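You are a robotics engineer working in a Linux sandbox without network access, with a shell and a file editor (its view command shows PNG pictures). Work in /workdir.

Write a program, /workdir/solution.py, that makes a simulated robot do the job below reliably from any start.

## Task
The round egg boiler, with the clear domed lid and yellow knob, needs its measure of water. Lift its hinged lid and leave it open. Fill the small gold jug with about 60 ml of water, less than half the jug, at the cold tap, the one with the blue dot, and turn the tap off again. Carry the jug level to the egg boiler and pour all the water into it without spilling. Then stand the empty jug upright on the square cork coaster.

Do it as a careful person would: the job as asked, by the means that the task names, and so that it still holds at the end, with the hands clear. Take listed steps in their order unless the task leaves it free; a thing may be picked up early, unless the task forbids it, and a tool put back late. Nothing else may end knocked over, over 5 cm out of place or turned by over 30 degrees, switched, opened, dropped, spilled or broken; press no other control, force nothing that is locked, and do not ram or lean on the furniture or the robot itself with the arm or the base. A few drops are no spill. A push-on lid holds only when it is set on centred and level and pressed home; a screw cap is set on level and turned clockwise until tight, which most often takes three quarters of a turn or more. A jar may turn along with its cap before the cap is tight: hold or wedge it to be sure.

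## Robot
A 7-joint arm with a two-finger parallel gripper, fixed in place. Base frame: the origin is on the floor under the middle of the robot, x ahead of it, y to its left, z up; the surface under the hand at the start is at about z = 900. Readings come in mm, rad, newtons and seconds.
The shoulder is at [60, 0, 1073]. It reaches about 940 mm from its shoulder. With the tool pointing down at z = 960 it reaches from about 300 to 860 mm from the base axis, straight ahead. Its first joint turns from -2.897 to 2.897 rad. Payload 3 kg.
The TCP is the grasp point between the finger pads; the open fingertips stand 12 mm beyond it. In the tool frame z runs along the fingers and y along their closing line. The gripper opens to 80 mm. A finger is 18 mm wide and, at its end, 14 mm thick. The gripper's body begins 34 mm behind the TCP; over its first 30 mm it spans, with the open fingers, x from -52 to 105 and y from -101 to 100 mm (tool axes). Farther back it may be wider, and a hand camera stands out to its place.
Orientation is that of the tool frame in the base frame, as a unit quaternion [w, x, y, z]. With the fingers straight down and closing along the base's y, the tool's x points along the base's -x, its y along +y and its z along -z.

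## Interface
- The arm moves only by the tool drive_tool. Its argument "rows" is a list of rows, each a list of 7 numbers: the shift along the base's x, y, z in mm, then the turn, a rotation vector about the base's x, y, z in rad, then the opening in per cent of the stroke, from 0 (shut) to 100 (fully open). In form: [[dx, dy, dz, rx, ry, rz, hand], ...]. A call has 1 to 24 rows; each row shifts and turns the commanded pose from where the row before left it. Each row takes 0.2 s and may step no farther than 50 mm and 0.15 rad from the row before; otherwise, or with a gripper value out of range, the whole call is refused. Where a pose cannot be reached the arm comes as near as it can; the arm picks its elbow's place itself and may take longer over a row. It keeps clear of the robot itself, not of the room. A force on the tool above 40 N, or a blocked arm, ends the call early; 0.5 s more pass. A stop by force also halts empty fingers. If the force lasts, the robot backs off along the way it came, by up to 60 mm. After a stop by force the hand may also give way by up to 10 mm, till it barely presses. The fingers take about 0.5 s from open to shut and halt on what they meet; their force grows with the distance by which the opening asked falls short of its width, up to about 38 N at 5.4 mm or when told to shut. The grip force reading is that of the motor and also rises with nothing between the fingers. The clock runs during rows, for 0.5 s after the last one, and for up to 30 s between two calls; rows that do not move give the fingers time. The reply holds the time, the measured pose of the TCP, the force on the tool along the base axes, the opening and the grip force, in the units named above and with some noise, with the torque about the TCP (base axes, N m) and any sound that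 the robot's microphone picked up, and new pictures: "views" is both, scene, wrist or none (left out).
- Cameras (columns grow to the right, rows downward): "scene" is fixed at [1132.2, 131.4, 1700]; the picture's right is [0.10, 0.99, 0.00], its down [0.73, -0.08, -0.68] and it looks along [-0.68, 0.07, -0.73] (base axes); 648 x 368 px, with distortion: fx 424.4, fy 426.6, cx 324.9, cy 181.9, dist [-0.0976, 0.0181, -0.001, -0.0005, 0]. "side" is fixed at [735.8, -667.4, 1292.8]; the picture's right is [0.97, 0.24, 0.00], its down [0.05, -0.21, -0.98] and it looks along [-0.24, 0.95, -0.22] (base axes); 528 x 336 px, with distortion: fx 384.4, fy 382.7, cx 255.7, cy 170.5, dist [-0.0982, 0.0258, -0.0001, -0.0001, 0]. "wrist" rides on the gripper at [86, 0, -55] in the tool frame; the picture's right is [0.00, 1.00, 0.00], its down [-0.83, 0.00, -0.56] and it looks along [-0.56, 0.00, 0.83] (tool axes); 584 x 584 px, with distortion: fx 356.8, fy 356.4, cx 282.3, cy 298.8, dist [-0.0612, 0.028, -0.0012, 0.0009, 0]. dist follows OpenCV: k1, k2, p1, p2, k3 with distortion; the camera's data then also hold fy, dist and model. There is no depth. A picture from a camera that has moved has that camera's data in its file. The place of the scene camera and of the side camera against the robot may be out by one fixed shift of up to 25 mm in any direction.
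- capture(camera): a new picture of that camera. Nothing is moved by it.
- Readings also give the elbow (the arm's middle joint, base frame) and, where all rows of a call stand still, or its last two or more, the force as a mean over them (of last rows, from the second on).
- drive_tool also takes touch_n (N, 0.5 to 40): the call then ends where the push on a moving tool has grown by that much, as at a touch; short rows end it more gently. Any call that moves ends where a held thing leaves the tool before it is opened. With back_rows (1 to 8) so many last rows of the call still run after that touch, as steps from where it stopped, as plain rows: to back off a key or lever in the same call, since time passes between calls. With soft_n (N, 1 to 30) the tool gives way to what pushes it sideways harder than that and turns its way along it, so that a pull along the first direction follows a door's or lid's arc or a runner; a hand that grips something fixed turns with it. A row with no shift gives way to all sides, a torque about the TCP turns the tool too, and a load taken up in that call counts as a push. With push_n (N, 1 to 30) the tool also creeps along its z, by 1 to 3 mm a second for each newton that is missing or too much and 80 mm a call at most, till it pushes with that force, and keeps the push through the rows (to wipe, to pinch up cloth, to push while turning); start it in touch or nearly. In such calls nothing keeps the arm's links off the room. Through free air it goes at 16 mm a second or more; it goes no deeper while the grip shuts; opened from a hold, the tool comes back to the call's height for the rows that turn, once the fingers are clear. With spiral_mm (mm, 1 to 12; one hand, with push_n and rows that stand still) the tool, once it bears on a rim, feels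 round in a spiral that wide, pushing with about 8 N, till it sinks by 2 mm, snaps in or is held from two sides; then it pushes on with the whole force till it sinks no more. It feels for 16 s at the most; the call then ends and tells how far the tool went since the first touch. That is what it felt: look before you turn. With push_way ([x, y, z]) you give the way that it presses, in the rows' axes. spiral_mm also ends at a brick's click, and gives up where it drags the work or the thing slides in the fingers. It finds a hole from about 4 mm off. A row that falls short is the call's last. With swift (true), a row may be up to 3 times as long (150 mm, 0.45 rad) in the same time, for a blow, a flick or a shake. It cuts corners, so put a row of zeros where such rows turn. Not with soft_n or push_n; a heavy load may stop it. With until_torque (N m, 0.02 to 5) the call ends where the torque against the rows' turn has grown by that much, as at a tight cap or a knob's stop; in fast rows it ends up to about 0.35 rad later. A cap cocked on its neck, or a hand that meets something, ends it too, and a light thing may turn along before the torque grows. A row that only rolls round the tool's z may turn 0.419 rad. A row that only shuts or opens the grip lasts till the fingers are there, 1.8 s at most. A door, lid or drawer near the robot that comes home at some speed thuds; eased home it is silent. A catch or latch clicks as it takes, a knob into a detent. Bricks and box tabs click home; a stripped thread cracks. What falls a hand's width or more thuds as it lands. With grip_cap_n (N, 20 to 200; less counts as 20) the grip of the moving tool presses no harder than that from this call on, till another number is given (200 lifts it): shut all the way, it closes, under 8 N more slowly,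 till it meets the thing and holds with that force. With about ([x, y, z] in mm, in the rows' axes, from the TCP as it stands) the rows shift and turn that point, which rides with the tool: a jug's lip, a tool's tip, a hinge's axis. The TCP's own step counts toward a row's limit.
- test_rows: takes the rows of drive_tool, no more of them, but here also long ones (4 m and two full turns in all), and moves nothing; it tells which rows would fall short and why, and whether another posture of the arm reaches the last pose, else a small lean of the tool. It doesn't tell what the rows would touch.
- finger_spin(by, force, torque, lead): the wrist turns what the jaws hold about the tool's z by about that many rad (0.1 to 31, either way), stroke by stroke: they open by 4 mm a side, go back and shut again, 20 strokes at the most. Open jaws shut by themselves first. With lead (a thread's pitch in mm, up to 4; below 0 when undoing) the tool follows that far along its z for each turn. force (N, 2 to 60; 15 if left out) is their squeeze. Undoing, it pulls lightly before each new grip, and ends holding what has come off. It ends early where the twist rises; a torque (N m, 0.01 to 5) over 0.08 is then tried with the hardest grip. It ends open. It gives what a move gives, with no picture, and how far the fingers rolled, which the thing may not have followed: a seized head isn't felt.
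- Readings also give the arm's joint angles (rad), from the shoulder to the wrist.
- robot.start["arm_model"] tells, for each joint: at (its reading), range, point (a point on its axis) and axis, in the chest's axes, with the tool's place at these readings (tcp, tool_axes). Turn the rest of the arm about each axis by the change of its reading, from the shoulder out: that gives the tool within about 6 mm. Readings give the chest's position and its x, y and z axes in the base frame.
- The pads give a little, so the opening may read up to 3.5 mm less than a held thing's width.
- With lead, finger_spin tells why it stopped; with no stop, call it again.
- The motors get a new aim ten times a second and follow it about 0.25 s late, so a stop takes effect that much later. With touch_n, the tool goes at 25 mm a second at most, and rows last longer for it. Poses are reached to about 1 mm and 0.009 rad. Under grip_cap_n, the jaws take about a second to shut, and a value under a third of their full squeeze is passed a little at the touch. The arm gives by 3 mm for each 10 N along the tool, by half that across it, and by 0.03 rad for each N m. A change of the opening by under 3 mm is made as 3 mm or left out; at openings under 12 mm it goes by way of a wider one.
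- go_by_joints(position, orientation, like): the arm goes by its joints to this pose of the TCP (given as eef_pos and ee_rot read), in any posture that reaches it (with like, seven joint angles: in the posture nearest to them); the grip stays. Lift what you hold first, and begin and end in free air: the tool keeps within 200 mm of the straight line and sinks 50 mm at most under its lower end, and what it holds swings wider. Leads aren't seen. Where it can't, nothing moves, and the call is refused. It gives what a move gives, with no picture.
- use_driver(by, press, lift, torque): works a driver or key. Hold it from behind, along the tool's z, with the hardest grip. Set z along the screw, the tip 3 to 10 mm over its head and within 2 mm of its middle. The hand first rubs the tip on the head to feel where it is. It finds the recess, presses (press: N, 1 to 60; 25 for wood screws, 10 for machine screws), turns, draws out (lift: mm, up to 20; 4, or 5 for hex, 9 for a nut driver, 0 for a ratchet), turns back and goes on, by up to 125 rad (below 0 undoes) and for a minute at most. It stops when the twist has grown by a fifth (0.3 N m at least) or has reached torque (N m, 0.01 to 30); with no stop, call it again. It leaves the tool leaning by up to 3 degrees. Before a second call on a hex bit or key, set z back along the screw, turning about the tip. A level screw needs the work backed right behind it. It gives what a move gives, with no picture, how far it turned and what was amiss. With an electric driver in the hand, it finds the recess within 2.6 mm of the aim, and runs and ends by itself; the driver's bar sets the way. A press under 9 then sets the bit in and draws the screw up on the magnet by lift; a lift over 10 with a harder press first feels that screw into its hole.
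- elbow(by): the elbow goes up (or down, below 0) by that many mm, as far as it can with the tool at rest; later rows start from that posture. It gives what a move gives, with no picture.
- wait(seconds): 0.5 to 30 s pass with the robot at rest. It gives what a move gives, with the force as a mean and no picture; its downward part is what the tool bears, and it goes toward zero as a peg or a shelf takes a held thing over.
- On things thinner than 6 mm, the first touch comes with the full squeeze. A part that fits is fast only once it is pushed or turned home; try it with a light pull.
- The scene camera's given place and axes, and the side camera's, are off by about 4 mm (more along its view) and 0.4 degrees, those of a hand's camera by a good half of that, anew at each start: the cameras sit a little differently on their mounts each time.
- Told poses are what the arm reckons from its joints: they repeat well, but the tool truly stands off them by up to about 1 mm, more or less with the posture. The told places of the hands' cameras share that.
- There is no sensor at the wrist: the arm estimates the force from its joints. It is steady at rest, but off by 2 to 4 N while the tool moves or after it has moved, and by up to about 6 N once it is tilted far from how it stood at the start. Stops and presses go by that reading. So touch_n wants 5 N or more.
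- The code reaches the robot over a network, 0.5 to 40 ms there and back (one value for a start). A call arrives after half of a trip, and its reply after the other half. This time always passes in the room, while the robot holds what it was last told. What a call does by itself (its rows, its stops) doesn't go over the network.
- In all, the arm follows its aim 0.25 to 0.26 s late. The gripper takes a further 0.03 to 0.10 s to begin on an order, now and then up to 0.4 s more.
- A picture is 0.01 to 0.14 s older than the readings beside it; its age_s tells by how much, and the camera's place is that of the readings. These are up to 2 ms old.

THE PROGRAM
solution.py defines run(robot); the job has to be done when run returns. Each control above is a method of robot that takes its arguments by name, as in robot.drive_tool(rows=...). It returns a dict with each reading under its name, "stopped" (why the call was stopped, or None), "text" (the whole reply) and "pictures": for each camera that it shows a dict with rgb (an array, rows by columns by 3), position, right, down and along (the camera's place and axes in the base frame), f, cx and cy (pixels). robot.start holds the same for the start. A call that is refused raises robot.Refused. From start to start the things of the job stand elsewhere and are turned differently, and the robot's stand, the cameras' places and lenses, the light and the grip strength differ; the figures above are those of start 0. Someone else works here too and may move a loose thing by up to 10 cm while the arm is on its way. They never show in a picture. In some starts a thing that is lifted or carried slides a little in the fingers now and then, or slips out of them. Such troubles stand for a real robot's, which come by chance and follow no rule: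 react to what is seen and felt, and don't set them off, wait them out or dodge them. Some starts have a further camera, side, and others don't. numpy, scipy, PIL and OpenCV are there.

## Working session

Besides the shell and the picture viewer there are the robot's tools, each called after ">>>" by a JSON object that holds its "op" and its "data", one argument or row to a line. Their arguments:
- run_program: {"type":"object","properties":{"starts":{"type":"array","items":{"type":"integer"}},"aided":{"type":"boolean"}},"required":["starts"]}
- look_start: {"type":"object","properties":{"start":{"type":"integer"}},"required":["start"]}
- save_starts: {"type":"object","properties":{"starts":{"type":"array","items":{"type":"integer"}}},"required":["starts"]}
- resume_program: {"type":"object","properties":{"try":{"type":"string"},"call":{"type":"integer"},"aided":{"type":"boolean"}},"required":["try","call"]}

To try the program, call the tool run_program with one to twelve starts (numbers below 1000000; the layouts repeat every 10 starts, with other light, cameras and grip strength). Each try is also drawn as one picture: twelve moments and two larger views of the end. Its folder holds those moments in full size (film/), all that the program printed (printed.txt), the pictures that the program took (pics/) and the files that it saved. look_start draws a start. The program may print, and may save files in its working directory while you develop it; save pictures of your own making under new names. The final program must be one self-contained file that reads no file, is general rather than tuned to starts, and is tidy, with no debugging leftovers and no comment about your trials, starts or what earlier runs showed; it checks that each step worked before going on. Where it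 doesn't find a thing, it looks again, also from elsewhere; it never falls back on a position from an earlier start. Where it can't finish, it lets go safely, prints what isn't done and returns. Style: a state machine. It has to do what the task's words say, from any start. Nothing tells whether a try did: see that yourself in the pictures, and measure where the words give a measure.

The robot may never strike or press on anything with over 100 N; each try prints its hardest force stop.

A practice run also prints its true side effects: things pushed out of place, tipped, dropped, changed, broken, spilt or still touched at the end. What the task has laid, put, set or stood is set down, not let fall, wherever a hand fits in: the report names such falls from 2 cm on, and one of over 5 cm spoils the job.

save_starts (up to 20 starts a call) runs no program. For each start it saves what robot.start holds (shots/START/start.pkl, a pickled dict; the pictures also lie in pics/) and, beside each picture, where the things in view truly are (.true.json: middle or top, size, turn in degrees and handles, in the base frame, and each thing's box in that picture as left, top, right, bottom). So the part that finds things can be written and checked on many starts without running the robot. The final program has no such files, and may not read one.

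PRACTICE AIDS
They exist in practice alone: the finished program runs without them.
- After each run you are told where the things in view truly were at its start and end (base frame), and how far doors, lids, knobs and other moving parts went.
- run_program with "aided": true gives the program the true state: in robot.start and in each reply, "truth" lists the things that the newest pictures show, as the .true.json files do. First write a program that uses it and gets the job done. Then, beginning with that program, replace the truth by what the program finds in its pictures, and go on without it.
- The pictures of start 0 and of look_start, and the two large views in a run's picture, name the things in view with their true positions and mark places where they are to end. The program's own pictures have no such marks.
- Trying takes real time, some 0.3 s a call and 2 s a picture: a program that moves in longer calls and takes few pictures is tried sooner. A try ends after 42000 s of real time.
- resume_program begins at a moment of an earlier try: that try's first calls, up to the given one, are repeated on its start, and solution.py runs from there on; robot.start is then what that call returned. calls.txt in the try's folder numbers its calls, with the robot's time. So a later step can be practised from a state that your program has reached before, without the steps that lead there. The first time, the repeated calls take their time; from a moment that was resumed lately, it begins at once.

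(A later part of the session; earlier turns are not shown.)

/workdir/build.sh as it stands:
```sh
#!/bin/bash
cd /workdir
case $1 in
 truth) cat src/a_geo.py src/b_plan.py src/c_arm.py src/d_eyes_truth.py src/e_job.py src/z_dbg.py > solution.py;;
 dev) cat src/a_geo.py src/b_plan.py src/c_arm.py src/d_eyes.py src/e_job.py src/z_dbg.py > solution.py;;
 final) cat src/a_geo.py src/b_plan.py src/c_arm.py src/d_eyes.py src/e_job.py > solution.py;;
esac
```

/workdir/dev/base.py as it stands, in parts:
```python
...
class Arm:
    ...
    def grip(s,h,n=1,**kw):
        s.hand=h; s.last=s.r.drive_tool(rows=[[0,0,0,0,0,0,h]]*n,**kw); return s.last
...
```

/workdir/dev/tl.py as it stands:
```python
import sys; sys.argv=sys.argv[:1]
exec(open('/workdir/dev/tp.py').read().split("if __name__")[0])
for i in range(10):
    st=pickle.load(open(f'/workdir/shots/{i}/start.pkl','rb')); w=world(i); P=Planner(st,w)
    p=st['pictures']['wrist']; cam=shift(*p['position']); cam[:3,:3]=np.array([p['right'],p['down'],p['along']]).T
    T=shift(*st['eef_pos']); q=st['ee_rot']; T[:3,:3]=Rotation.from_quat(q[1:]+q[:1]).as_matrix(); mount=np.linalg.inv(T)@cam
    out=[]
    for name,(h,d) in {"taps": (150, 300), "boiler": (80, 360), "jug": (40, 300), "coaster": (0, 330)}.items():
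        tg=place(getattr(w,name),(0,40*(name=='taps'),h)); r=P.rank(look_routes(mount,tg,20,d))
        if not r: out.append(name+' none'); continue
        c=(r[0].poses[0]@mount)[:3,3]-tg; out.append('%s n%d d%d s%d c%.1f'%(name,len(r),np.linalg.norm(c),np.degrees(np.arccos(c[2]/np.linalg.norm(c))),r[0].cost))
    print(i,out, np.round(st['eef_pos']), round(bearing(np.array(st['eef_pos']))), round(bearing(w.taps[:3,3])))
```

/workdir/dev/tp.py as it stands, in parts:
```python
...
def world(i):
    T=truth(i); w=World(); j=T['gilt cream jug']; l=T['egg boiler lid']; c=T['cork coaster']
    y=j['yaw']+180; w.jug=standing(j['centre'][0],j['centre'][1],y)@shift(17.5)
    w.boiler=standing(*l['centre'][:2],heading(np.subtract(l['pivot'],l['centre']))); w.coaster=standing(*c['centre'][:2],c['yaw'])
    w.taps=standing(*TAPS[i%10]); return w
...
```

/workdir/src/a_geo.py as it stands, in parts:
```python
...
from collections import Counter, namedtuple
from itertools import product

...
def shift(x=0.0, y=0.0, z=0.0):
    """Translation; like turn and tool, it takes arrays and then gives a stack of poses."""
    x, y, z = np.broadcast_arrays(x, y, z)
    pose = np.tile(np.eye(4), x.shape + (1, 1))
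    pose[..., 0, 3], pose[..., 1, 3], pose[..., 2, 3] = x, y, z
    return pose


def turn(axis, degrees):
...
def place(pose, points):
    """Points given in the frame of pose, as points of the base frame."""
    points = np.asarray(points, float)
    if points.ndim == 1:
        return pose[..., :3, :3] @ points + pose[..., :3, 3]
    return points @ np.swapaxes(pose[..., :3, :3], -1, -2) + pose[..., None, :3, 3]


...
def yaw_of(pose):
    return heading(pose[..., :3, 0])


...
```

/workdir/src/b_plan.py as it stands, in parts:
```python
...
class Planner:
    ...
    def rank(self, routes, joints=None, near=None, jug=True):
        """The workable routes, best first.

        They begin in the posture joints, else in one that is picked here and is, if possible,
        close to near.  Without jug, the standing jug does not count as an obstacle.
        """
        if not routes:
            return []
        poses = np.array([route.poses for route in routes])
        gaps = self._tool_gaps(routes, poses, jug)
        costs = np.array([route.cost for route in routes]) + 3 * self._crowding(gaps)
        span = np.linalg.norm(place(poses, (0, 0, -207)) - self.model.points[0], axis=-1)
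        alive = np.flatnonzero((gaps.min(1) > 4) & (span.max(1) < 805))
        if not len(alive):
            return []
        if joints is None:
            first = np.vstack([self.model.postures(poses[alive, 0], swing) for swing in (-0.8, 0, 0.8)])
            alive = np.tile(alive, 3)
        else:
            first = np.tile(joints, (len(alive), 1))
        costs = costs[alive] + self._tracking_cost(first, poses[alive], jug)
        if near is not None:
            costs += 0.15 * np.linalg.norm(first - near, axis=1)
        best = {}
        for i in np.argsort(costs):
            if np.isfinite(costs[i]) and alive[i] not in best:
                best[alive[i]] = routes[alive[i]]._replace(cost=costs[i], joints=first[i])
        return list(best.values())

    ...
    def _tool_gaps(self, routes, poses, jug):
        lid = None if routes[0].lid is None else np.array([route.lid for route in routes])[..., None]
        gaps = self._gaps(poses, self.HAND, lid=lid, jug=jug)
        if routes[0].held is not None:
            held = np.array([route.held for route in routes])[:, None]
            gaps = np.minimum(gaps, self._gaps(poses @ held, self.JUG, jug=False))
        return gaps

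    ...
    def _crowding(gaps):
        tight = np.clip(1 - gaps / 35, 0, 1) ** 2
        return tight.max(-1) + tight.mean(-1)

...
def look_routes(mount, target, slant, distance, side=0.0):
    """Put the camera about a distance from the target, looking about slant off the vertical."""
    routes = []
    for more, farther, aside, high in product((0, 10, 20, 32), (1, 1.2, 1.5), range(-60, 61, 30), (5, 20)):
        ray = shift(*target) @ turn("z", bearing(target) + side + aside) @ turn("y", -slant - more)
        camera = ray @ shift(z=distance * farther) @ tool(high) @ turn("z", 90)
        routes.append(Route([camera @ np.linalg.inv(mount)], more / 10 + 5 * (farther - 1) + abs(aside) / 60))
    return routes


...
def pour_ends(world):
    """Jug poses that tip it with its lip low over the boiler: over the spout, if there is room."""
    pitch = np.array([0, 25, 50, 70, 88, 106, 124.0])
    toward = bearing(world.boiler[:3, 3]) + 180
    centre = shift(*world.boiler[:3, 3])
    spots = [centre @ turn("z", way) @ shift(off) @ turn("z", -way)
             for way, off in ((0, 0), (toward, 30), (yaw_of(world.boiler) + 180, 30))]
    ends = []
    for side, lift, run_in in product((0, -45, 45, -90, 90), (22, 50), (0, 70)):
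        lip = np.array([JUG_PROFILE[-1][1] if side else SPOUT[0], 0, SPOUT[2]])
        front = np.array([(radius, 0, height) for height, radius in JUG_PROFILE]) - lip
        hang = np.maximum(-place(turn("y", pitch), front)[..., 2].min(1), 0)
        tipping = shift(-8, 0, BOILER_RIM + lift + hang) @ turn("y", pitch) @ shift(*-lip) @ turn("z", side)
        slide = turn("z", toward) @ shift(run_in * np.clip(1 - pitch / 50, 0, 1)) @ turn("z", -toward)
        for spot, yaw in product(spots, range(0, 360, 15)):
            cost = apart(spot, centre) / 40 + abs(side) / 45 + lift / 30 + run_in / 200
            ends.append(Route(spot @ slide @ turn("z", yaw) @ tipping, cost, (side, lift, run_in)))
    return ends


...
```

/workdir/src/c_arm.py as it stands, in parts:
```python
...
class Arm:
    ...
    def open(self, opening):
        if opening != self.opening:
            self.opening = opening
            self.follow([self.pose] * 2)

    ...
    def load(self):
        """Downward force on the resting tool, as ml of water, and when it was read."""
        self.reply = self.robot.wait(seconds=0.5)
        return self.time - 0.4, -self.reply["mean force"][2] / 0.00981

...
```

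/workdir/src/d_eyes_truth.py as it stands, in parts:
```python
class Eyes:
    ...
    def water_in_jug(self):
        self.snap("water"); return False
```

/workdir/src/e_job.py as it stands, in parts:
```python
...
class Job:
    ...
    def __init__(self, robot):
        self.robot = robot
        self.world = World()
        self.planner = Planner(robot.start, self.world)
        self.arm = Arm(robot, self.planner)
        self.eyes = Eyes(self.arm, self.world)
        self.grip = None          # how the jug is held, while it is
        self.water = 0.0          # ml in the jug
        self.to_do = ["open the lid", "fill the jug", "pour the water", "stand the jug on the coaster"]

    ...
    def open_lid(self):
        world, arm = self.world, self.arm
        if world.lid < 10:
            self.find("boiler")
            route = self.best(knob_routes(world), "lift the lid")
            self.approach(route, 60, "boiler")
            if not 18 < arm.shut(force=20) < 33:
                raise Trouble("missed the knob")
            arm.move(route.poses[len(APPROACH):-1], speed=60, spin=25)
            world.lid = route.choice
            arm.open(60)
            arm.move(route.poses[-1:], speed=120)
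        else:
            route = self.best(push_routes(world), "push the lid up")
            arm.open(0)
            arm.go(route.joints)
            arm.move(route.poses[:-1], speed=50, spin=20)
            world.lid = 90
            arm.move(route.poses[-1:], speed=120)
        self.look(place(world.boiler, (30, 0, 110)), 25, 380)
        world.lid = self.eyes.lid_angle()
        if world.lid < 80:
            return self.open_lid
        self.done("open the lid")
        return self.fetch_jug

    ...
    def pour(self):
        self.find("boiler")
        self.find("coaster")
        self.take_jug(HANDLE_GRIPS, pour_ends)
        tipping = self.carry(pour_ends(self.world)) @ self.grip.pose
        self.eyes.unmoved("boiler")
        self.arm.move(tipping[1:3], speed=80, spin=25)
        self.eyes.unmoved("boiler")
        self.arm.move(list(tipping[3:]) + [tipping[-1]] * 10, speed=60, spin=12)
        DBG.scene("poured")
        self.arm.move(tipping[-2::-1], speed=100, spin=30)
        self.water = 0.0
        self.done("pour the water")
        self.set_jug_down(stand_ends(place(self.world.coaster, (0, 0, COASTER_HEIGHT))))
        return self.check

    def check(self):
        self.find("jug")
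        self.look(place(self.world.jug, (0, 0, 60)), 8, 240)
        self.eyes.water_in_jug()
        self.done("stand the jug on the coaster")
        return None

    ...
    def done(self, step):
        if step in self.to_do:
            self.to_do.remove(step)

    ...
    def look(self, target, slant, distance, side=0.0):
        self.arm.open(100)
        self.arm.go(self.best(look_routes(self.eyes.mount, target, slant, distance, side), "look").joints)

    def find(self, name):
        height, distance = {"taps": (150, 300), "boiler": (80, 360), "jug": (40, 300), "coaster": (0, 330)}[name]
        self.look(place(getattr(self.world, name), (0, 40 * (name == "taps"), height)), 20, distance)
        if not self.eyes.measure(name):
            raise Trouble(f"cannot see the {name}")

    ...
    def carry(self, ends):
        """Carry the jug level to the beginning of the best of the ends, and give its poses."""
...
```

```bash
cd /workdir; python3 - <<'E'
s=open('src/b_plan.py').read()
s=s.replace('''    spots = [centre @ turn("z", way) @ shift(off) @ turn("z", -way)
             for way, off in ((0, 0), (toward, 30), (yaw_of(world.boiler) + 180, 30))]
''','''    spots = [centre] + [shift(*place(world.boiler @ turn("z", way), (30, 0, 0))) for way in range(90, 271, 45)]
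''')
s=s.replace("product((0, -45, 45, -90, 90), (22, 50), (0, 70))","product((0, -30, 30, -60, 60), (22, 50), (0, 70))")
s=s.replace("abs(side) / 45 + lift","abs(side) / 30 + lift")
old=s[s.index("        poses = np.array([route.poses for route in routes])\n        gaps = self._tool_gaps"):s.index("        if joints is None:\n            first")]
new='''        poses = np.array([route.poses for route in routes])
        span = np.linalg.norm(place(poses, (0, 0, -207)) - self.model.points[0], axis=-1)
        within = span.max(1) < 805
        if not within.any():
            return []
        routes, poses = list(compress(routes, within)), poses[within]
        gaps = self._tool_gaps(routes, poses, jug)
        costs = np.array([route.cost for route in routes]) + 3 * self._crowding(gaps)
        alive = np.flatnonzero(gaps.min(1) > 4)
        if not len(alive):
            return []
'''
s=s.replace(old,new)
s=s.replace("more / 10 + 5 * (farther - 1) + abs(aside) / 60))","\n                            more / 10 + 5 * (farther - 1) + abs(aside) / 60 + high / 25))").replace("], \n","],\n")
s=s.replace("range(-60, 61, 30), (5, 20))","range(-60, 61, 30), (0, 16))")
open('src/b_plan.py','w').write(s)
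s=open('src/a_geo.py').read()
s=s.replace("from itertools import product","from itertools import compress, product"); open('src/a_geo.py','w').write(s)
s=open('src/e_job.py').read()
s=s.replace("self.look(place(world.boiler, (30, 0, 110)), 25, 380)","self.look(place(world.boiler, (60, 0, 110)), 10, 340)")
s=s.replace('''        self.look(place(self.world.jug, (0, 0, 60)), 8, 240)''','''        self.look(place(self.world.jug, (0, 0, 60)), 0, 220)''')
s=s.replace('''        self.find("boiler")
        self.find("coaster")
        self.take_jug''','''        self.find("boiler")
        self.find("coaster")
        self.find("jug")
        self.look(place(self.world.jug, (0, 0, 60)), 0, 220)
        self.eyes.water_in_jug()
        self.take_jug''')
s=s.replace('''        tipping = self.carry(pour_ends(self.world)) @ self.grip.pose
''','''        tipping = self.carry(pour_ends(self.world)) @ self.grip.pose
        before = self.arm.load()[1]
''').replace('''        self.water = 0.0
        self.done("pour''','''        print("poured", before - self.arm.load()[1])
        self.water = 0.0
        self.done("pour''')
open('src/e_job.py','w').write(s)
E
sed -n '/^def look_routes/,/^def fill_ends/p' src/b_plan.py
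(OMP_NUM_THREADS=1 python3 dev/tp.py 0 1 2 3 4 | grep -E '==|pour|G0' | cut -c1-200 > /tmp/a &  OMP_NUM_THREADS=1 python3 dev/tp.py 5 6 7 8 9 | grep -E '==|pour|G0' | sed 's/np.float64//g' > /tmp/b; wait); cat /tmp/a /tmp/b| sed 's/np.float64//g'; OMP_NUM_THREADS=1 python3 dev/tl.py; ./build.sh truth
```

```text
def look_routes(mount, target, slant, distance, side=0.0):
    """Put the camera about a distance from the target, looking about slant off the vertical."""
    routes = []
    for more, farther, aside, high in product((0, 10, 20, 32), (1, 1.2, 1.5), range(-60, 61, 30), (0, 16)):
        ray = shift(*target) @ turn("z", bearing(target) + side + aside) @ turn("y", -slant - more)
        camera = ray @ shift(z=distance * farther) @ tool(high) @ turn("z", 90)
        routes.append(Route([camera @ np.linalg.inv(mount)],
                            more / 10 + 5 * (farther - 1) + abs(aside) / 60 + high / 25))
    return routes


def fill_ends(world):
=== L 0
G0 664 ((3.86), 'tilt0 roll0 side-29', array([640.93, -66.76, 900.  ])) 4.9
pour 204 ((6.01), 'tilt32 roll0 side0', (995.0), (30, 22, 0), 'delta', (-89.73518135912953), array([15.27, 13.45, 89.78]), array([-1.03, -0.49,  0.79,  2.6 ,  1.13,  0.77
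=== L 1
pour 250 ((5.7), 'tilt32 roll0 side0', (995.0), (-30, 22, 0), 'delta', (86.34138629038932), array([ 15.73, -12.91,  89.78]), array([-0.26, -0.29,  0.86,  2.46,  1.02,  0.
=== L 2
pour 345 ((7.2), 'tilt45 roll0 side0', (995.0), (60, 22, 0), 'delta', (9.249868663085351), array([ -3.24,  -4.35, 100.7 ]), array([ 0.37, -0.13,  0.07,  2.42,  0.97,  1.0
=== L 3
pour 193 ((6.08), 'tilt15 roll0 side0', (995.0), (-30, 22, 70), 'delta', (94.10058628440584), array([ 16.38, -12.08,  89.78]), array([-1.11, -0.28,  0.01,  2.48,  0.23,  
=== L 4
pour 239 ((6.38), 'tilt32 roll0 side0', (995.0), (-30, 22, 0), 'delta', (47.30212906455455), array([ 19.86, -25.55,  89.78]), array([ 0.75, -0.29, -0.01,  2.59,  0.74,  0
=== L 5
pour 65 ((9.46), 'tilt32 roll0 side0', (995.0), (60, 22, 70), 'delta', (-5.689265842927966), array([-20.2 , -10.02, 100.7 ]), array([ 0.63, -0.41, -0.03,  2.71,  0.72,  0.5 , -1.24])) 2.2
=== L 6
pour 194 ((5.76), 'tilt15 roll0 side0', (995.0), (0, 22, 70), 'delta', (78.50353164478446), array([-26.23,  -7.06,  92.  ]), array([ 1.39, -0.32, -0.01,  2.52, -0.23,  0.74,  0.79])) 4.4
=== L 7
pour 225 ((6.74), 'tilt15 roll0 side0', (995.0), (-30, 22, 70), 'delta', (43.60241193424147), array([-4.34, -9.84, 89.78]), array([ 0.98, -0.19, -0.02,  2.4 , -0.23,  0.74,  0.78])) 4.7
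=== L 8
pour 362 ((5.71), 'tilt32 roll0 side0', (995.0), (-30, 22, 0), 'delta', (81.83942927354286), array([ 17.4 , -10.56,  89.78]), array([ 0.57, -0.26,  0.04,  2.49,  0.72,  0.94, -1.83])) 5.2
=== L 9
G0 75 ((5.13), 'tilt45 roll0 side-29', array([ 356., -750.,  900.])) 0.3
pour 252 ((5.52), 'tilt45 roll0 side0', (995.0), (-30, 22, 0), 'delta', (80.57353527168016), array([ 14.73, -14.04,  89.78]), array([-2.16,  0.53,  0.95,  1.97,  0.33,  0.24, -1.05])) 2.9
0 ['taps n50 d300 s29 c1.8', 'boiler n94 d360 s19 c0.6', 'jug n113 d300 s19 c0.0', 'coaster n110 d330 s19 c0.0'] [ 511.  -95. 1293.] -12 41
1 ['taps n32 d299 s40 c2.1', 'boiler n99 d360 s19 c0.6', 'jug n120 d300 s19 c0.0', 'coaster n115 d330 s19 c0.0'] [ 139.  465. 1314.] 80 87
2 ['taps n32 d299 s40 c2.1', 'boiler n89 d360 s20 c0.7', 'jug n120 d300 s19 c0.0', 'coaster n115 d330 s19 c0.0'] [ 348.  358. 1321.] 51 87
3 ['taps n63 d300 s29 c1.6', 'boiler n65 d360 s29 c1.2', 'jug n102 d300 s19 c0.6', 'coaster n118 d330 s19 c0.0'] [ 276. -332. 1319.] -57 -19
4 ['taps n14 d300 s52 c3.3', 'boiler n53 d360 s29 c1.6', 'jug n119 d300 s19 c0.0', 'coaster n114 d330 s19 c0.0'] [ 443.   32. 1346.] 5 60
5 ['taps n54 d300 s29 c1.7', 'boiler n69 d360 s29 c1.0', 'jug n120 d300 s19 c0.0', 'coaster n110 d330 s19 c0.0'] [ -84.  489. 1249.] 106 91
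6 ['taps n16 d300 s52 c3.2', 'boiler n106 d360 s19 c0.0', 'jug n114 d300 s19 c0.0', 'coaster n102 d330 s19 c0.0'] [ 351.  248. 1347.] 40 75
7 ['taps n14 d300 s52 c3.3', 'boiler n99 d360 s20 c0.6', 'jug n114 d300 s19 c0.0', 'coaster n113 d330 s19 c0.0'] [ 443.    0. 1287.] 0 60
8 ['taps n54 d300 s29 c1.7', 'boiler n72 d360 s29 c1.0', 'jug n66 d300 s29 c1.6', 'coaster n115 d330 s19 c0.0'] [ 478.  198. 1318.] 25 83
9 ['taps n47 d300 s29 c1.7', 'boiler n76 d360 s29 c1.0', 'jug n34 d299 s40 c2.6', 'coaster n120 d330 s19 c0.0'] [ 430. -302. 1306.] -39 -26
```

>>> {"op": "run_program", "data": {
  "starts": [20,21,22,23,24,25,26,27,28,29],
  "aided": true
}}

```text
start 20: the program ran to its end; ended at 229 s after 164 calls; force stops 0; side effects: none; picture: runs/017_start20/film.png
truly, at the start (base frame, mm): egg boiler lid middle [733.0, 177.0, 1014.0], turned to -0.0 degrees (shut 0.0, open 95.0); gilt cream jug middle [763.0, -60.0, 943.0], turned -62.0 degrees; egg boiler middle [729.0, 179.0, 935.0], turned -119.0 degrees; cork coaster middle [478.0, 52.0, 902.0], turned 56.0 degrees
truly, at the end (base frame, mm): egg boiler lid middle [853.0, 112.0, 1060.0], turned to 92.3 degrees (shut 0.0, open 95.0); gilt cream jug middle [480.0, 34.0, 948.0], turned -83.0 degrees; egg boiler middle [730.0, 178.0, 935.0], turned -118.0 degrees; cork coaster middle [478.0, 52.0, 902.0], turned 56.0 degrees; egg boiler switch middle [653.0, 234.0, 932.0], turned to 0.0 degrees (shut 0.0, open 18.0); soap drawer middle [575.0, -64.0, 767.0], slid to 0.0 (shut 0.0, open 180.0); egg boiler plug middle [862.0, 283.0, 922.0], turned 45.0 degrees
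truly, parts that move: egg boiler lid turns from 0 (shut) to 95 (open) degrees: -0 at the start, -0 to 92.3 on the way, 92.3 at the end; egg boiler switch turns from 0 (shut) to 18 (open) degrees: 0 at the start, 0 to 0 on the way, 0 at the end; cold tap turns from 0 (shut) to 90 (open) degrees: 0 at the start, 0 to 9.8 on the way, -0 at the end; hot tap turns from 0 (shut) to 90 (open) degrees: 0 at the start, 0 to 0 on the way, 0 at the end; third net curtain turns from -4 (shut) to 80 (open) degrees: -0 at the start, -0 to -0 on the way, -0 at the end; soap drawer slides from 0 (shut) to 180 (open) mm: 0 at the start, 0 to 0 on the way, 0 at the end; round mirror turns from -25 (shut) to 15 (open) degrees: -0 at the start, -0 to -0 on the way, -0 at the end; washer programme dial turns from 0 (shut) to 225 (open) degrees: -0 at the start, -0 to -0 on the way, -0 at the end
[   0.0] survey
[   9.3] open_lid
[  31.4] open_lid
[  52.6] fetch_jug
fetch_jug: the jug has been moved
[  65.5] fetch_jug
[  68.5] open_tap
[  84.8] fill_jug
carry None 3.6430173753643826
water 60.561743571309165 5.908462787444789 9
carry None 3.7683401591696195
  ! 134.2 drive_tool stopped in row 13: the force on the tool changed by as much as was asked; the commanded pose now lies on the row's line, as far along as the tool got [] [0.2, 0.5, -1.7]
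down True 0.45503725373657744 [0.2, 0.5, -1.7]
[ 136.8] shut_tap
  ! 150.8 drive_tool stopped in row 20: the force on the tool changed by as much as was asked; the commanded pose now lies on the row's line, as far along as the tool got [] [1.0, 0.0, 0.8]
[ 153.2] pour
carry (30, 22, 0) 5.895458718720006
poured 76.45259938837924
carry None 3.061903222100488
  ! 220.2 drive_tool stopped in row 13: the force on the tool changed by as much as was asked; the commanded pose now lies on the row's line, as far along as the tool got [] [-0.6, -0.8, 0.4]
down True 0.2070027676859354 [-0.6, -0.8, 0.4]
[ 222.7] check
Done.

start 21: the program crashed; ended at 7 s after 7 calls; force stops 0; side effects: none; picture: runs/017_start21/film.png
truly, at the start (base frame, mm): egg boiler lid middle [365.0, 616.0, 1014.0], turned to -0.0 degrees (shut 0.0, open 95.0); gilt cream jug middle [468.0, 422.0, 943.0], turned -60.0 degrees; egg boiler middle [366.0, 612.0, 935.0], turned 12.0 degrees; cork coaster middle [316.0, 428.0, 902.0], turned -166.0 degrees
truly, at the end (base frame, mm): egg boiler lid middle [365.0, 616.0, 1014.0], turned to -0.0 degrees (shut 0.0, open 95.0); gilt cream jug middle [468.0, 422.0, 943.0], turned -60.0 degrees; egg boiler middle [366.0, 612.0, 935.0], turned 12.0 degrees; cork coaster middle [316.0, 428.0, 902.0], turned -166.0 degrees
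truly, parts that move: egg boiler lid turns from 0 (shut) to 95 (open) degrees: -0 at the start, -0 to -0 on the way, -0 at the end
tation=[w, x, y, z], like=posture.tolist())
                                         ^^^^^^^^^^^^^^^^^^^^^^^^^^^^^^^^^^^^^^^^^^^^^^^^
  File "solution.py", line 926, in call
    r = f(**k)
           ~~~~~~~~~~~~^^
Refused: it found no way there; nothing moved

During handling of the above exception, another exception occurred:

Traceback (most recent call last):
  File "solution.py", line 680, in run
    state = state()
  File "solution.py", line 938, in g
    print(f'[{self.arm.time:6.1f}] {name}'); return f(self, *a, **k)
                                                    ~^^^^^^^^^^^^^^^
  File "solution.py", line 696, in survey
    self.arm.go(self.best([Route([pose])], "look over the worktop").joints)
    ~~~~~~~~~~~^^^^^^^^^^^^^^^^^^^^^^^^^^^^^^^^^^^^^^^^^^^^^^^^^^^^^^^^^^^^
  File "solution.py", line 565, in go
    self._swing(self.planner.model.forward(np.linspace(before, posture, 7)[1:])[0], posture)
    ~~~~~~~~~~~^^^^^^^^^^^^^^^^^^^^^^^^^^^^^^^^^^^^^^^^^^^^^^^^^^^^^^^^^^^^^^^^^^^^^^^^^^^^^
  File "solution.py", line 573, in _swing
    return self.move(poses)
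           ~~~~~~~~~^^^^^^^
  File "solution.py", line 549, in move
    raise Trouble(f"the arm did not get there ({self.reply['stopped'] or 'out of reach'})")
<run_path>.Trouble: the arm did not get there (out of reach)

During handling of the above exception, another exception occurred:

Traceback (most recent call last):
  File "solution.py", line 942, in run
    DBG.robot = Spy(robot); DBG.job = Job(DBG.robot); DBG.job.run()
                                                      ~~~~~~~~~~~^^
  File "solution.py", line 683, in run
    self.recover()
    ~~~~~~~~~~~~^^
  File "solution.py", line 898, in recover
    self.arm.back_off(60)
    ~~~~~~~~~~~~~~~~~^^^^
  File "solution.py", line 589, in back_off
    self.move([self.pose @ shift(z=-distance)], speed=120)
    ~~~~~~~~~^^^^^^^^^^^^^^^^^^^^^^^^^^^^^^^^^^^^^^^^^^^^^
  File "solution.py", line 549, in move
    raise Trouble(f"the arm did not get there ({self.reply['stopped'] or 'out of reach'})")
<run_path>.Trouble: the arm did not get there (out of reach)

start 22: the program ran to its end; ended at 197 s after 153 calls; force stops 0; side effects: none; picture: runs/017_start22/film.png
truly, at the start (base frame, mm): egg boiler lid middle [351.0, 646.0, 1014.0], turned to -0.0 degrees (shut 0.0, open 95.0); gilt cream jug middle [453.0, 387.0, 943.0], turned -25.0 degrees; egg boiler middle [355.0, 644.0, 935.0], turned 74.0 degrees; cork coaster middle [292.0, 449.0, 904.0], turned 35.0 degrees
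truly, at the end (base frame, mm): egg boiler lid middle [217.0, 685.0, 1060.0], turned to 92.1 degrees (shut 0.0, open 95.0); gilt cream jug middle [303.0, 434.0, 949.0], turned -58.0 degrees; egg boiler middle [351.0, 646.0, 935.0], turned 74.0 degrees; cork coaster middle [292.0, 449.0, 904.0], turned 35.0 degrees; egg boiler switch middle [437.0, 608.0, 932.0], turned to 0.0 degrees (shut 0.0, open 18.0); egg boiler cord middle [344.0, 772.0, 946.0]; egg boiler plug middle [409.0, 810.0, 921.0], turned 90.0 degrees; cold tap middle [100.0, 805.0, 1035.0], turned to -0.0 degrees (shut 0.0, open 90.0)
truly, parts that move: egg boiler lid turns from 0 (shut) to 95 (open) degrees: -0 at the start, -0 to 92.1 on the way, 92.1 at the end; cold tap turns from 0 (shut) to 90 (open) degrees: 0 at the start, 0 to 9 on the way, -0 at the end; hot tap turns from 0 (shut) to 90 (open) degrees: 0 at the start, 0 to 0 on the way, 0 at the end; third net curtain turns from -4 (shut) to 80 (open) degrees: -0 at the start, -0 to -0 on the way, -0 at the end; egg boiler switch turns from 0 (shut) to 18 (open) degrees: 0 at the start, 0 to 0 on the way, 0 at the end; round mirror turns from -25 (shut) to 15 (open) degrees: -0 at the start, -0 to -0 on the way, -0 at the end; soap drawer slides from 0 (shut) to 180 (open) mm: 0 at the start, 0 to 0 on the way, 0 at the end
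[   0.0] survey
[   9.3] open_lid
[  36.6] fetch_jug
[  38.4] open_tap
[  53.8] fill_jug
carry None 3.51294903913514
water 60.012881623712985 3.6705126375359605 15
carry None 4.227378383391567
  ! 106.2 drive_tool stopped in row 13: the force on the tool changed by as much as was asked; the commanded pose now lies on the row's line, as far along as the tool got [] [-1.9, -0.6, 2.9]
down True 0.430462448581693 [-1.9, -0.6, 2.9]
[ 108.7] shut_tap
  ! 123.3 drive_tool stopped in row 22: the force on the tool changed by as much as was asked; the commanded pose now lies on the row's line, as far along as the tool got [] [0.4, 1.1, -2.0]
[ 125.9] pour
carry (60, 22, 0) 7.089201334026751
poured 166.15698267074416
carry None 2.5136694587874566
  ! 188.1 drive_tool stopped in row 11: the force on the tool changed by as much as was asked; the commanded pose now lies on the row's line, as far along as the tool got [] [-0.3, -0.7, 1.3]
down True 2.553976096142037 [-0.3, -0.7, 1.3]
[ 190.5] check
Done.

start 23: the program ran to its end; ended at 207 s after 153 calls; force stops 0; side effects: none; picture: runs/017_start23/film.png
truly, at the start (base frame, mm): egg boiler lid middle [565.0, -583.0, 1014.0], turned to -0.0 degrees (shut 0.0, open 95.0); gilt cream jug middle [258.0, -698.0, 943.0], turned -168.0 degrees; egg boiler middle [561.0, -582.0, 935.0], turned -96.0 degrees; cork coaster middle [258.0, -527.0, 902.0], turned 163.0 degrees
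truly, at the end (base frame, mm): egg boiler lid middle [705.0, -601.0, 1057.0], turned to 95.0 degrees (shut 0.0, open 95.0); gilt cream jug middle [275.0, -521.0, 948.0], turned 21.0 degrees; egg boiler middle [562.0, -583.0, 935.0], turned -97.0 degrees; cork coaster middle [258.0, -527.0, 902.0], turned 163.0 degrees; egg boiler switch middle [471.0, -559.0, 932.0], turned to 0.0 degrees (shut 0.0, open 18.0); soap drawer middle [261.0, -651.0, 767.0], slid to 0.0 (shut 0.0, open 180.0)
truly, parts that move: egg boiler lid turns from 0 (shut) to 95 (open) degrees: -0 at the start, -0 to 95 on the way, 95 at the end; hot tap turns from 0 (shut) to 90 (open) degrees: 0 at the start, 0 to 0 on the way, 0 at the end; cold tap turns from 0 (shut) to 90 (open) degrees: 0 at the start, 0 to 9.6 on the way, -0 at the end; third net curtain turns from -4 (shut) to 80 (open) degrees: -0 at the start, -0 to -0 on the way, -0 at the end; egg boiler switch turns from 0 (shut) to 18 (open) degrees: 0 at the start, 0 to 0 on the way, 0 at the end; soap drawer slides from 0 (shut) to 180 (open) mm: 0 at the start, 0 to 0 on the way, 0 at the end; round mirror turns from -25 (shut) to 15 (open) degrees: -0 at the start, -0 to -0 on the way, -0 at the end; second net curtain turns from -4 (shut) to 80 (open) degrees: -0 at the start, -0 to -0 on the way, -0 at the end
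[   0.0] survey
[  10.9] open_lid
[  30.8] open_lid
  ! posture off 39.4 [-0.88  0.01 -0.37  1.99  1.88  1.23  0.87] [-0.7   0.01 -0.55  1.99  1.88  1.23  0.87]
[  54.0] fetch_jug
[  56.5] open_tap
[  73.3] fill_jug
carry None 2.993911049854779
water 59.920884243991885 5.903535393496726 9
carry None 4.092712163269822
  ! 116.8 drive_tool stopped in row 13: the force on the tool changed by as much as was asked; the commanded pose now lies on the row's line, as far along as the tool got [] [0.1, -0.5, 2.1]
down True 0.15946280111347733 [0.1, -0.5, 2.1]
[ 119.2] shut_tap
  ! posture off 123.7 [-1.08  0.    0.47  2.1   0.76  0.68 -1.3 ] [-0.71  0.    0.1   2.1   0.76  0.68 -1.3 ]
  ! 132.5 drive_tool stopped in row 18: the force on the tool changed by as much as was asked; the commanded pose now lies on the row's line, as far along as the tool got [] [-1.1, -1.2, 0.3]
[ 134.9] pour
  ! posture off 143.0 [-1.05  0.04 -0.16  1.82  0.    1.54  0.  ] [-1.21  0.04 -0.    1.82  0.    1.54 -0.  ]
carry (0, 22, 70) 5.904190827270703
poured 65.23955147808358
carry None 2.7720215538773414
  ! 197.6 drive_tool stopped in row 12: the force on the tool changed by as much as was asked; the commanded pose now lies on the row's line, as far along as the tool got [] [1.2, 2.1, -0.5]
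down True 0.0725191335159252 [1.2, 2.1, -0.5]
[ 200.0] check
Done.

start 24: the program ran to its end; ended at 211 s after 153 calls; force stops 0; side effects: none; picture: runs/017_start24/film.png
truly, at the start (base frame, mm): egg boiler lid middle [762.0, 368.0, 1014.0], turned to -0.0 degrees (shut 0.0, open 95.0); gilt cream jug middle [589.0, 132.0, 943.0], turned -31.0 degrees; egg boiler middle [758.0, 369.0, 935.0], turned -115.0 degrees; cork coaster middle [434.0, 248.0, 902.0], turned 39.0 degrees; cold tap middle [499.0, 781.0, 1035.0], turned to 0.0 degrees (shut 0.0, open 90.0)
truly, at the end (base frame, mm): egg boiler lid middle [891.0, 310.0, 1058.0], turned to 94.2 degrees (shut 0.0, open 95.0); gilt cream jug middle [449.0, 240.0, 948.0], turned -27.0 degrees; egg boiler middle [760.0, 368.0, 935.0], turned -114.0 degrees; cork coaster middle [433.0, 248.0, 902.0], turned 39.0 degrees; soap drawer middle [433.0, 219.0, 767.0], slid to 0.0 (shut 0.0, open 180.0); washer programme dial middle [525.0, 51.0, 787.0], turned to -0.0 degrees (shut 0.0, open 225.0); egg boiler plug middle [721.0, 566.0, 921.0], turned 45.0 degrees
truly, parts that move: egg boiler lid turns from 0 (shut) to 95 (open) degrees: -0 at the start, -0 to 94.2 on the way, 94.2 at the end; cold tap turns from 0 (shut) to 90 (open) degrees: 0 at the start, 0 to 9.4 on the way, -0 at the end; hot tap turns from 0 (shut) to 90 (open) degrees: 0 at the start, 0 to 0 on the way, 0 at the end; round mirror turns from -25 (shut) to 15 (open) degrees: -0 at the start, -0 to -0 on the way, -0 at the end; egg boiler switch turns from 0 (shut) to 18 (open) degrees: 0 at the start, 0 to 0 on the way, 0 at the end; soap drawer slides from 0 (shut) to 180 (open) mm: 0 at the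 start, 0 to 0 on the way, 0 at the end; washer programme dial turns from 0 (shut) to 225 (open) degrees: -0 at the start, -0 to -0 on the way, -0 at the end; washer power key slides from 0 (shut) to 3 (open) mm: -0 at the start, -0 to -0 on the way, -0 at the end
[   0.0] survey
[  10.8] open_lid
[  32.0] open_lid
  ! posture off 54.5 [ 0.03  0.11  0.6   1.2  -0.31  1.45  0.15] [-0.11  0.13  0.76  1.19 -0.35  1.46  0.17]
[  55.8] fetch_jug
  ! posture off 57.7 [-0.44 -0.04  0.69  1.87  0.02  1.55 -0.02] [-0.6  -0.04  0.85  1.86  0.03  1.56 -0.02]
[  57.7] open_tap
[  74.1] fill_jug
carry None 3.4094764681174077
water 60.349954574721274 5.412551979795627 9
carry None 3.1248901380594742
  ! 119.5 drive_tool stopped in row 13: the force on the tool changed by as much as was asked; the commanded pose now lies on the row's line, as far along as the tool got [] [2.9, -0.6, 0.1]
down True -0.04630036735795784 [2.9, -0.6, 0.1]
[ 121.9] shut_tap
  ! 134.3 drive_tool stopped in row 19: the force on the tool changed by as much as was asked; the commanded pose now lies on the row's line, as far along as the tool got [] [2.9, 1.3, -0.8]
[ 136.5] pour
carry (0, 22, 70) 5.806336974857217
poured 127.42099898063202
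carry None 3.0373189727799677
  ! 201.8 drive_tool stopped in row 13: the force on the tool changed by as much as was asked; the commanded pose now lies on the row's line, as far along as the tool got [] [2.0, -1.1, 0.3]
down True -1.019643234131081 [2.0, -1.1, 0.3]
[ 204.2] check
Done.

start 25: the program crashed; ended at 7 s after 7 calls; force stops 0; side effects: none; picture: runs/017_start25/film.png
truly, at the start (base frame, mm): egg boiler lid middle [540.0, 585.0, 1014.0], turned to -0.0 degrees (shut 0.0, open 95.0); gilt cream jug middle [567.0, 387.0, 943.0], turned -32.0 degrees; egg boiler middle [544.0, 584.0, 935.0], turned 77.0 degrees; cork coaster middle [233.0, 386.0, 902.0], turned -90.0 degrees; cold tap middle [50.0, 755.0, 1035.0], turned to 0.0 degrees (shut 0.0, open 90.0); hot tap middle [-140.0, 761.0, 1035.0], turned to 0.0 degrees (shut 0.0, open 90.0)
truly, at the end (base frame, mm): egg boiler lid middle [540.0, 585.0, 1014.0], turned to -0.0 degrees (shut 0.0, open 95.0); gilt cream jug middle [567.0, 387.0, 943.0], turned -32.0 degrees; egg boiler middle [544.0, 584.0, 935.0], turned 77.0 degrees; cork coaster middle [233.0, 386.0, 902.0], turned -90.0 degrees
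truly, parts that move: egg boiler lid turns from 0 (shut) to 95 (open) degrees: -0 at the start, -0 to -0 on the way, -0 at the end; cold tap turns from 0 (shut) to 90 (open) degrees: 0 at the start, 0 to 0 on the way, 0 at the end; hot tap turns from 0 (shut) to 90 (open) degrees: 0 at the start, 0 to 0 on the way, 0 at the end
tation=[w, x, y, z], like=posture.tolist())
                                         ^^^^^^^^^^^^^^^^^^^^^^^^^^^^^^^^^^^^^^^^^^^^^^^^
  File "solution.py", line 926, in call
    r = f(**k)
           ~~~~~~~~~~~~^^
Refused: it found no way there; nothing moved

During handling of the above exception, another exception occurred:

Traceback (most recent call last):
  File "solution.py", line 680, in run
    state = state()
  File "solution.py", line 938, in g
    print(f'[{self.arm.time:6.1f}] {name}'); return f(self, *a, **k)
                                                    ~^^^^^^^^^^^^^^^
  File "solution.py", line 696, in survey
    self.arm.go(self.best([Route([pose])], "look over the worktop").joints)
    ~~~~~~~~~~~^^^^^^^^^^^^^^^^^^^^^^^^^^^^^^^^^^^^^^^^^^^^^^^^^^^^^^^^^^^^
  File "solution.py", line 565, in go
    self._swing(self.planner.model.forward(np.linspace(before, posture, 7)[1:])[0], posture)
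    ~~~~~~~~~~~^^^^^^^^^^^^^^^^^^^^^^^^^^^^^^^^^^^^^^^^^^^^^^^^^^^^^^^^^^^^^^^^^^^^^^^^^^^^^
  File "solution.py", line 573, in _swing
    return self.move(poses)
           ~~~~~~~~~^^^^^^^
  File "solution.py", line 549, in move
    raise Trouble(f"the arm did not get there ({self.reply['stopped'] or 'out of reach'})")
<run_path>.Trouble: the arm did not get there (out of reach)

During handling of the above exception, another exception occurred:

Traceback (most recent call last):
  File "solution.py", line 942, in run
    DBG.robot = Spy(robot); DBG.job = Job(DBG.robot); DBG.job.run()
                                                      ~~~~~~~~~~~^^
  File "solution.py", line 683, in run
    self.recover()
    ~~~~~~~~~~~~^^
  File "solution.py", line 898, in recover
    self.arm.back_off(60)
    ~~~~~~~~~~~~~~~~~^^^^
  File "solution.py", line 589, in back_off
    self.move([self.pose @ shift(z=-distance)], speed=120)
    ~~~~~~~~~^^^^^^^^^^^^^^^^^^^^^^^^^^^^^^^^^^^^^^^^^^^^^
  File "solution.py", line 549, in move
    raise Trouble(f"the arm did not get there ({self.reply['stopped'] or 'out of reach'})")
<run_path>.Trouble: the arm did not get there (out of reach)

start 26: the program crashed; ended at 7 s after 6 calls; force stops 0; side effects: none; picture: runs/017_start26/film.png
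truly, at the start (base frame, mm): egg boiler lid middle [554.0, 437.0, 1014.0], turned to -0.0 degrees (shut 0.0, open 95.0); gilt cream jug middle [297.0, 351.0, 943.0], turned -46.0 degrees; egg boiler middle [550.0, 437.0, 935.0], turned -88.0 degrees; cork coaster middle [143.0, 354.0, 902.0], turned 155.0 degrees
truly, at the end (base frame, mm): egg boiler lid middle [554.0, 437.0, 1014.0], turned to -0.0 degrees (shut 0.0, open 95.0); gilt cream jug middle [297.0, 351.0, 943.0], turned -46.0 degrees; egg boiler middle [550.0, 437.0, 935.0], turned -88.0 degrees; cork coaster middle [143.0, 354.0, 902.0], turned 155.0 degrees
truly, parts that move: egg boiler lid turns from 0 (shut) to 95 (open) degrees: -0 at the start, -0 to -0 on the way, -0 at the end
tation=[w, x, y, z], like=posture.tolist())
                                         ^^^^^^^^^^^^^^^^^^^^^^^^^^^^^^^^^^^^^^^^^^^^^^^^
  File "solution.py", line 926, in call
    r = f(**k)
           ~~~~~~~~~~~~^^
Refused: it found no way there; nothing moved

During handling of the above exception, another exception occurred:

Traceback (most recent call last):
  File "solution.py", line 680, in run
    state = state()
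  File "solution.py", line 938, in g
    print(f'[{self.arm.time:6.1f}] {name}'); return f(self, *a, **k)
                                                    ~^^^^^^^^^^^^^^^
  File "solution.py", line 696, in survey
    self.arm.go(self.best([Route([pose])], "look over the worktop").joints)
    ~~~~~~~~~~~^^^^^^^^^^^^^^^^^^^^^^^^^^^^^^^^^^^^^^^^^^^^^^^^^^^^^^^^^^^^
  File "solution.py", line 565, in go
    self._swing(self.planner.model.forward(np.linspace(before, posture, 7)[1:])[0], posture)
    ~~~~~~~~~~~^^^^^^^^^^^^^^^^^^^^^^^^^^^^^^^^^^^^^^^^^^^^^^^^^^^^^^^^^^^^^^^^^^^^^^^^^^^^^
  File "solution.py", line 573, in _swing
    return self.move(poses)
           ~~~~~~~~~^^^^^^^
  File "solution.py", line 549, in move
    raise Trouble(f"the arm did not get there ({self.reply['stopped'] or 'out of reach'})")
<run_path>.Trouble: the arm did not get there (out of reach)

During handling of the above exception, another exception occurred:

Traceback (most recent call last):
  File "solution.py", line 942, in run
    DBG.robot = Spy(robot); DBG.job = Job(DBG.robot); DBG.job.run()
                                                      ~~~~~~~~~~~^^
  File "solution.py", line 683, in run
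    self.recover()
    ~~~~~~~~~~~~^^
  File "solution.py", line 898, in recover
    self.arm.back_off(60)
    ~~~~~~~~~~~~~~~~~^^^^
  File "solution.py", line 589, in back_off
    self.move([self.pose @ shift(z=-distance)], speed=120)
    ~~~~~~~~~^^^^^^^^^^^^^^^^^^^^^^^^^^^^^^^^^^^^^^^^^^^^^
  File "solution.py", line 549, in move
    raise Trouble(f"the arm did not get there ({self.reply['stopped'] or 'out of reach'})")
<run_path>.Trouble: the arm did not get there (out of reach)

start 27: the program crashed; ended at 8 s after 6 calls; force stops 0; side effects: none; picture: runs/017_start27/film.png
truly, at the start (base frame, mm): egg boiler lid middle [640.0, 354.0, 1014.0], turned to -0.0 degrees (shut 0.0, open 95.0); gilt cream jug middle [469.0, 94.0, 943.0], turned 113.0 degrees; egg boiler middle [637.0, 357.0, 935.0], turned -137.0 degrees; cork coaster middle [385.0, 302.0, 902.0], turned 17.0 degrees
truly, at the end (base frame, mm): egg boiler lid middle [640.0, 354.0, 1014.0], turned to -0.0 degrees (shut 0.0, open 95.0); gilt cream jug middle [469.0, 94.0, 943.0], turned 113.0 degrees; egg boiler middle [637.0, 357.0, 935.0], turned -137.0 degrees; cork coaster middle [385.0, 302.0, 902.0], turned 17.0 degrees
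truly, parts that move: egg boiler lid turns from 0 (shut) to 95 (open) degrees: -0 at the start, -0 to -0 on the way, -0 at the end
tation=[w, x, y, z], like=posture.tolist())
                                         ^^^^^^^^^^^^^^^^^^^^^^^^^^^^^^^^^^^^^^^^^^^^^^^^
  File "solution.py", line 926, in call
    r = f(**k)
           ~~~~~~~~~~~~^^
Refused: it found no way there; nothing moved

During handling of the above exception, another exception occurred:

Traceback (most recent call last):
  File "solution.py", line 680, in run
    state = state()
  File "solution.py", line 938, in g
    print(f'[{self.arm.time:6.1f}] {name}'); return f(self, *a, **k)
                                                    ~^^^^^^^^^^^^^^^
  File "solution.py", line 696, in survey
    self.arm.go(self.best([Route([pose])], "look over the worktop").joints)
    ~~~~~~~~~~~^^^^^^^^^^^^^^^^^^^^^^^^^^^^^^^^^^^^^^^^^^^^^^^^^^^^^^^^^^^^
  File "solution.py", line 565, in go
    self._swing(self.planner.model.forward(np.linspace(before, posture, 7)[1:])[0], posture)
    ~~~~~~~~~~~^^^^^^^^^^^^^^^^^^^^^^^^^^^^^^^^^^^^^^^^^^^^^^^^^^^^^^^^^^^^^^^^^^^^^^^^^^^^^
  File "solution.py", line 573, in _swing
    return self.move(poses)
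           ~~~~~~~~~^^^^^^^
  File "solution.py", line 549, in move
    raise Trouble(f"the arm did not get there ({self.reply['stopped'] or 'out of reach'})")
<run_path>.Trouble: the arm did not get there (out of reach)

During handling of the above exception, another exception occurred:

Traceback (most recent call last):
  File "solution.py", line 942, in run
    DBG.robot = Spy(robot); DBG.job = Job(DBG.robot); DBG.job.run()
                                                      ~~~~~~~~~~~^^
  File "solution.py", line 683, in run
    self.recover()
    ~~~~~~~~~~~~^^
  File "solution.py", line 898, in recover
    self.arm.back_off(60)
    ~~~~~~~~~~~~~~~~~^^^^
  File "solution.py", line 589, in back_off
    self.move([self.pose @ shift(z=-distance)], speed=120)
    ~~~~~~~~~^^^^^^^^^^^^^^^^^^^^^^^^^^^^^^^^^^^^^^^^^^^^^
  File "solution.py", line 549, in move
    raise Trouble(f"the arm did not get there ({self.reply['stopped'] or 'out of reach'})")
<run_path>.Trouble: the arm did not get there (out of reach)

start 28: the program ran to its end; ended at 99 s after 74 calls; force stops 0; side effects: gilt cream jug was dragged, not carried; picture: runs/017_start28/film.png
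truly, at the start (base frame, mm): egg boiler lid middle [510.0, 603.0, 1014.0], turned to -0.0 degrees (shut 0.0, open 95.0); gilt cream jug middle [684.0, 494.0, 943.0], turned -92.0 degrees; egg boiler middle [510.0, 598.0, 935.0], turned -12.0 degrees; cork coaster middle [464.0, 317.0, 902.0], turned 154.0 degrees
truly, at the end (base frame, mm): egg boiler lid middle [552.0, 740.0, 1058.0], turned to 94.8 degrees (shut 0.0, open 95.0); gilt cream jug middle [730.0, 575.0, 943.0], turned -82.0 degrees; egg boiler middle [515.0, 601.0, 935.0], turned -15.0 degrees; cork coaster middle [464.0, 317.0, 902.0], turned 154.0 degrees; egg boiler switch middle [478.0, 514.0, 932.0], turned to 0.0 degrees (shut 0.0, open 18.0); egg boiler cord middle [575.0, 758.0, 948.0]; kitchen roll middle [915.0, 740.0, 1026.0], turned 90.0 degrees; egg boiler plug middle [463.0, 760.0, 921.0], turned 92.0 degrees; kitchen roll holder middle [915.0, 740.0, 1057.0], turned 90.0 degrees
truly, parts that move: egg boiler lid turns from 0 (shut) to 95 (open) degrees: -0 at the start, -0 to 95 on the way, 94.8 at the end; cold tap turns from 0 (shut) to 90 (open) degrees: 0 at the start, 0 to 9.7 on the way, 9.7 at the end; hot tap turns from 0 (shut) to 90 (open) degrees: 0 at the start, 0 to 0 on the way, 0 at the end; third net curtain turns from -4 (shut) to 80 (open) degrees: -0 at the start, -0 to -0 on the way, -0 at the end; egg boiler switch turns from 0 (shut) to 18 (open) degrees: 0 at the start, 0 to 0 on the way, 0 at the end; soap drawer slides from 0 (shut) to 180 (open) mm: 0 at the start, 0 to 0 on the way, 0 at the end; round mirror turns from -25 (shut) to 15 (open) degrees: -0 at the start, -0 to -0 on the way, -0 at the end; second net curtain turns from -4 (shut)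 to 80 (open) degrees: -0 at the start, -0 to -0 on the way, -0 at the end
[   0.0] survey
[   9.7] open_lid
[  30.1] open_lid
[  55.7] fetch_jug
[  58.0] open_tap
[  73.6] fill_jug
fill_jug: the jug has been moved
[  85.8] fill_jug
fill_jug: no way to take the jug
[  90.9] fill_jug
fill_jug: no way to take the jug
[  93.8] fill_jug
fill_jug: no way to take the jug
[  96.3] fill_jug
fill_jug: no way to take the jug
Not done: fill the jug, pour the water, stand the jug on the coaster

start 29: the program ran to its end; ended at 234 s after 183 calls; force stops 0; side effects: none; picture: runs/017_start29/film.png
truly, at the start (base frame, mm): egg boiler lid middle [527.0, -568.0, 1014.0], turned to -0.0 degrees (shut 0.0, open 95.0); gilt cream jug middle [371.0, -813.0, 943.0], turned -179.0 degrees; egg boiler middle [523.0, -566.0, 935.0], turned -105.0 degrees; cork coaster middle [333.0, -596.0, 902.0], turned 143.0 degrees
truly, at the end (base frame, mm): egg boiler lid middle [662.0, -604.0, 1058.0], turned to 94.8 degrees (shut 0.0, open 95.0); gilt cream jug middle [334.0, -579.0, 948.0], turned 85.0 degrees; egg boiler middle [523.0, -567.0, 935.0], turned -105.0 degrees; cork coaster middle [333.0, -596.0, 902.0], turned 143.0 degrees; egg boiler switch middle [436.0, -531.0, 932.0], turned to 0.0 degrees (shut 0.0, open 18.0); soap drawer middle [311.0, -701.0, 767.0], slid to 0.0 (shut 0.0, open 180.0); washer programme dial middle [257.0, -885.0, 787.0], turned to -0.0 degrees (shut 0.0, open 225.0); egg boiler cord middle [696.0, -696.0, 909.0]
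truly, parts that move: egg boiler lid turns from 0 (shut) to 95 (open) degrees: -0 at the start, -0 to 94.8 on the way, 94.8 at the end; hot tap turns from 0 (shut) to 90 (open) degrees: 0 at the start, 0 to 0 on the way, 0 at the end; window microwave power dial turns from 0 (shut) to 180 (open) degrees: 180 at the start, 180 to 180 on the way, 180 at the end; cold tap turns from 0 (shut) to 90 (open) degrees: 0 at the start, 0 to 9.5 on the way, -0 at the end; third net curtain turns from -4 (shut) to 80 (open) degrees: -0 at the start, -0 to -0 on the way, -0 at the end; egg boiler switch turns from 0 (shut) to 18 (open) degrees: 0 at the start, 0 to 0 on the way, 0 at the end; soap drawer slides from 0 (shut) to 180 (open) mm: 0 at the start, 0 to 0 on the way, 0 at the end; round mirror turns from -25 (shut) to 15 (open) degrees: -0 at the start, -0 to -0 on the way, -0 at the end
[   0.0] survey
[  10.9] open_lid
[  30.4] open_lid
[  54.1] fetch_jug
carry None 5.013396012054998
  ! 72.9 drive_tool stopped in row 11: the force on the tool changed by as much as was asked; the commanded pose now lies on the row's line, as far along as the tool got [] [-2.7, 0.5, 0.0]
down True 4.4007193710374395 [-2.7, 0.5, 0.0]
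[  75.3] fetch_jug
[  78.5] open_tap
[  92.6] fill_jug
fill_jug: the jug has been moved
[ 106.8] fill_jug
carry None 3.328041310344647
water 104.19034156526843 26.37730166209335 3
carry None 5.395399328988265
  ! 145.0 drive_tool stopped in row 5: the force on the tool changed by as much as was asked; the commanded pose now lies on the row's line, as far along as the tool got [] [-1.5, 1.7, 1.0]
down True 13.866923402864359 [-1.5, 1.7, 1.0]
[ 147.5] shut_tap
  ! 161.3 drive_tool stopped in row 17: the force on the tool changed by as much as was asked; the commanded pose now lies on the row's line, as far along as the tool got [] [-2.8, -3.5, 0.6]
[ 164.7] pour
carry (30, 22, 0) 5.278216000997875
poured -56.065239551478086
carry None 2.3806246302447107
  ! 224.5 drive_tool stopped in row 13: the force on the tool changed by as much as was asked; the commanded pose now lies on the row's line, as far along as the tool got [] [-1.0, -0.7, 2.0]
down True -0.5519829253030366 [-1.0, -0.7, 2.0]
[ 227.2] check
Done.
```

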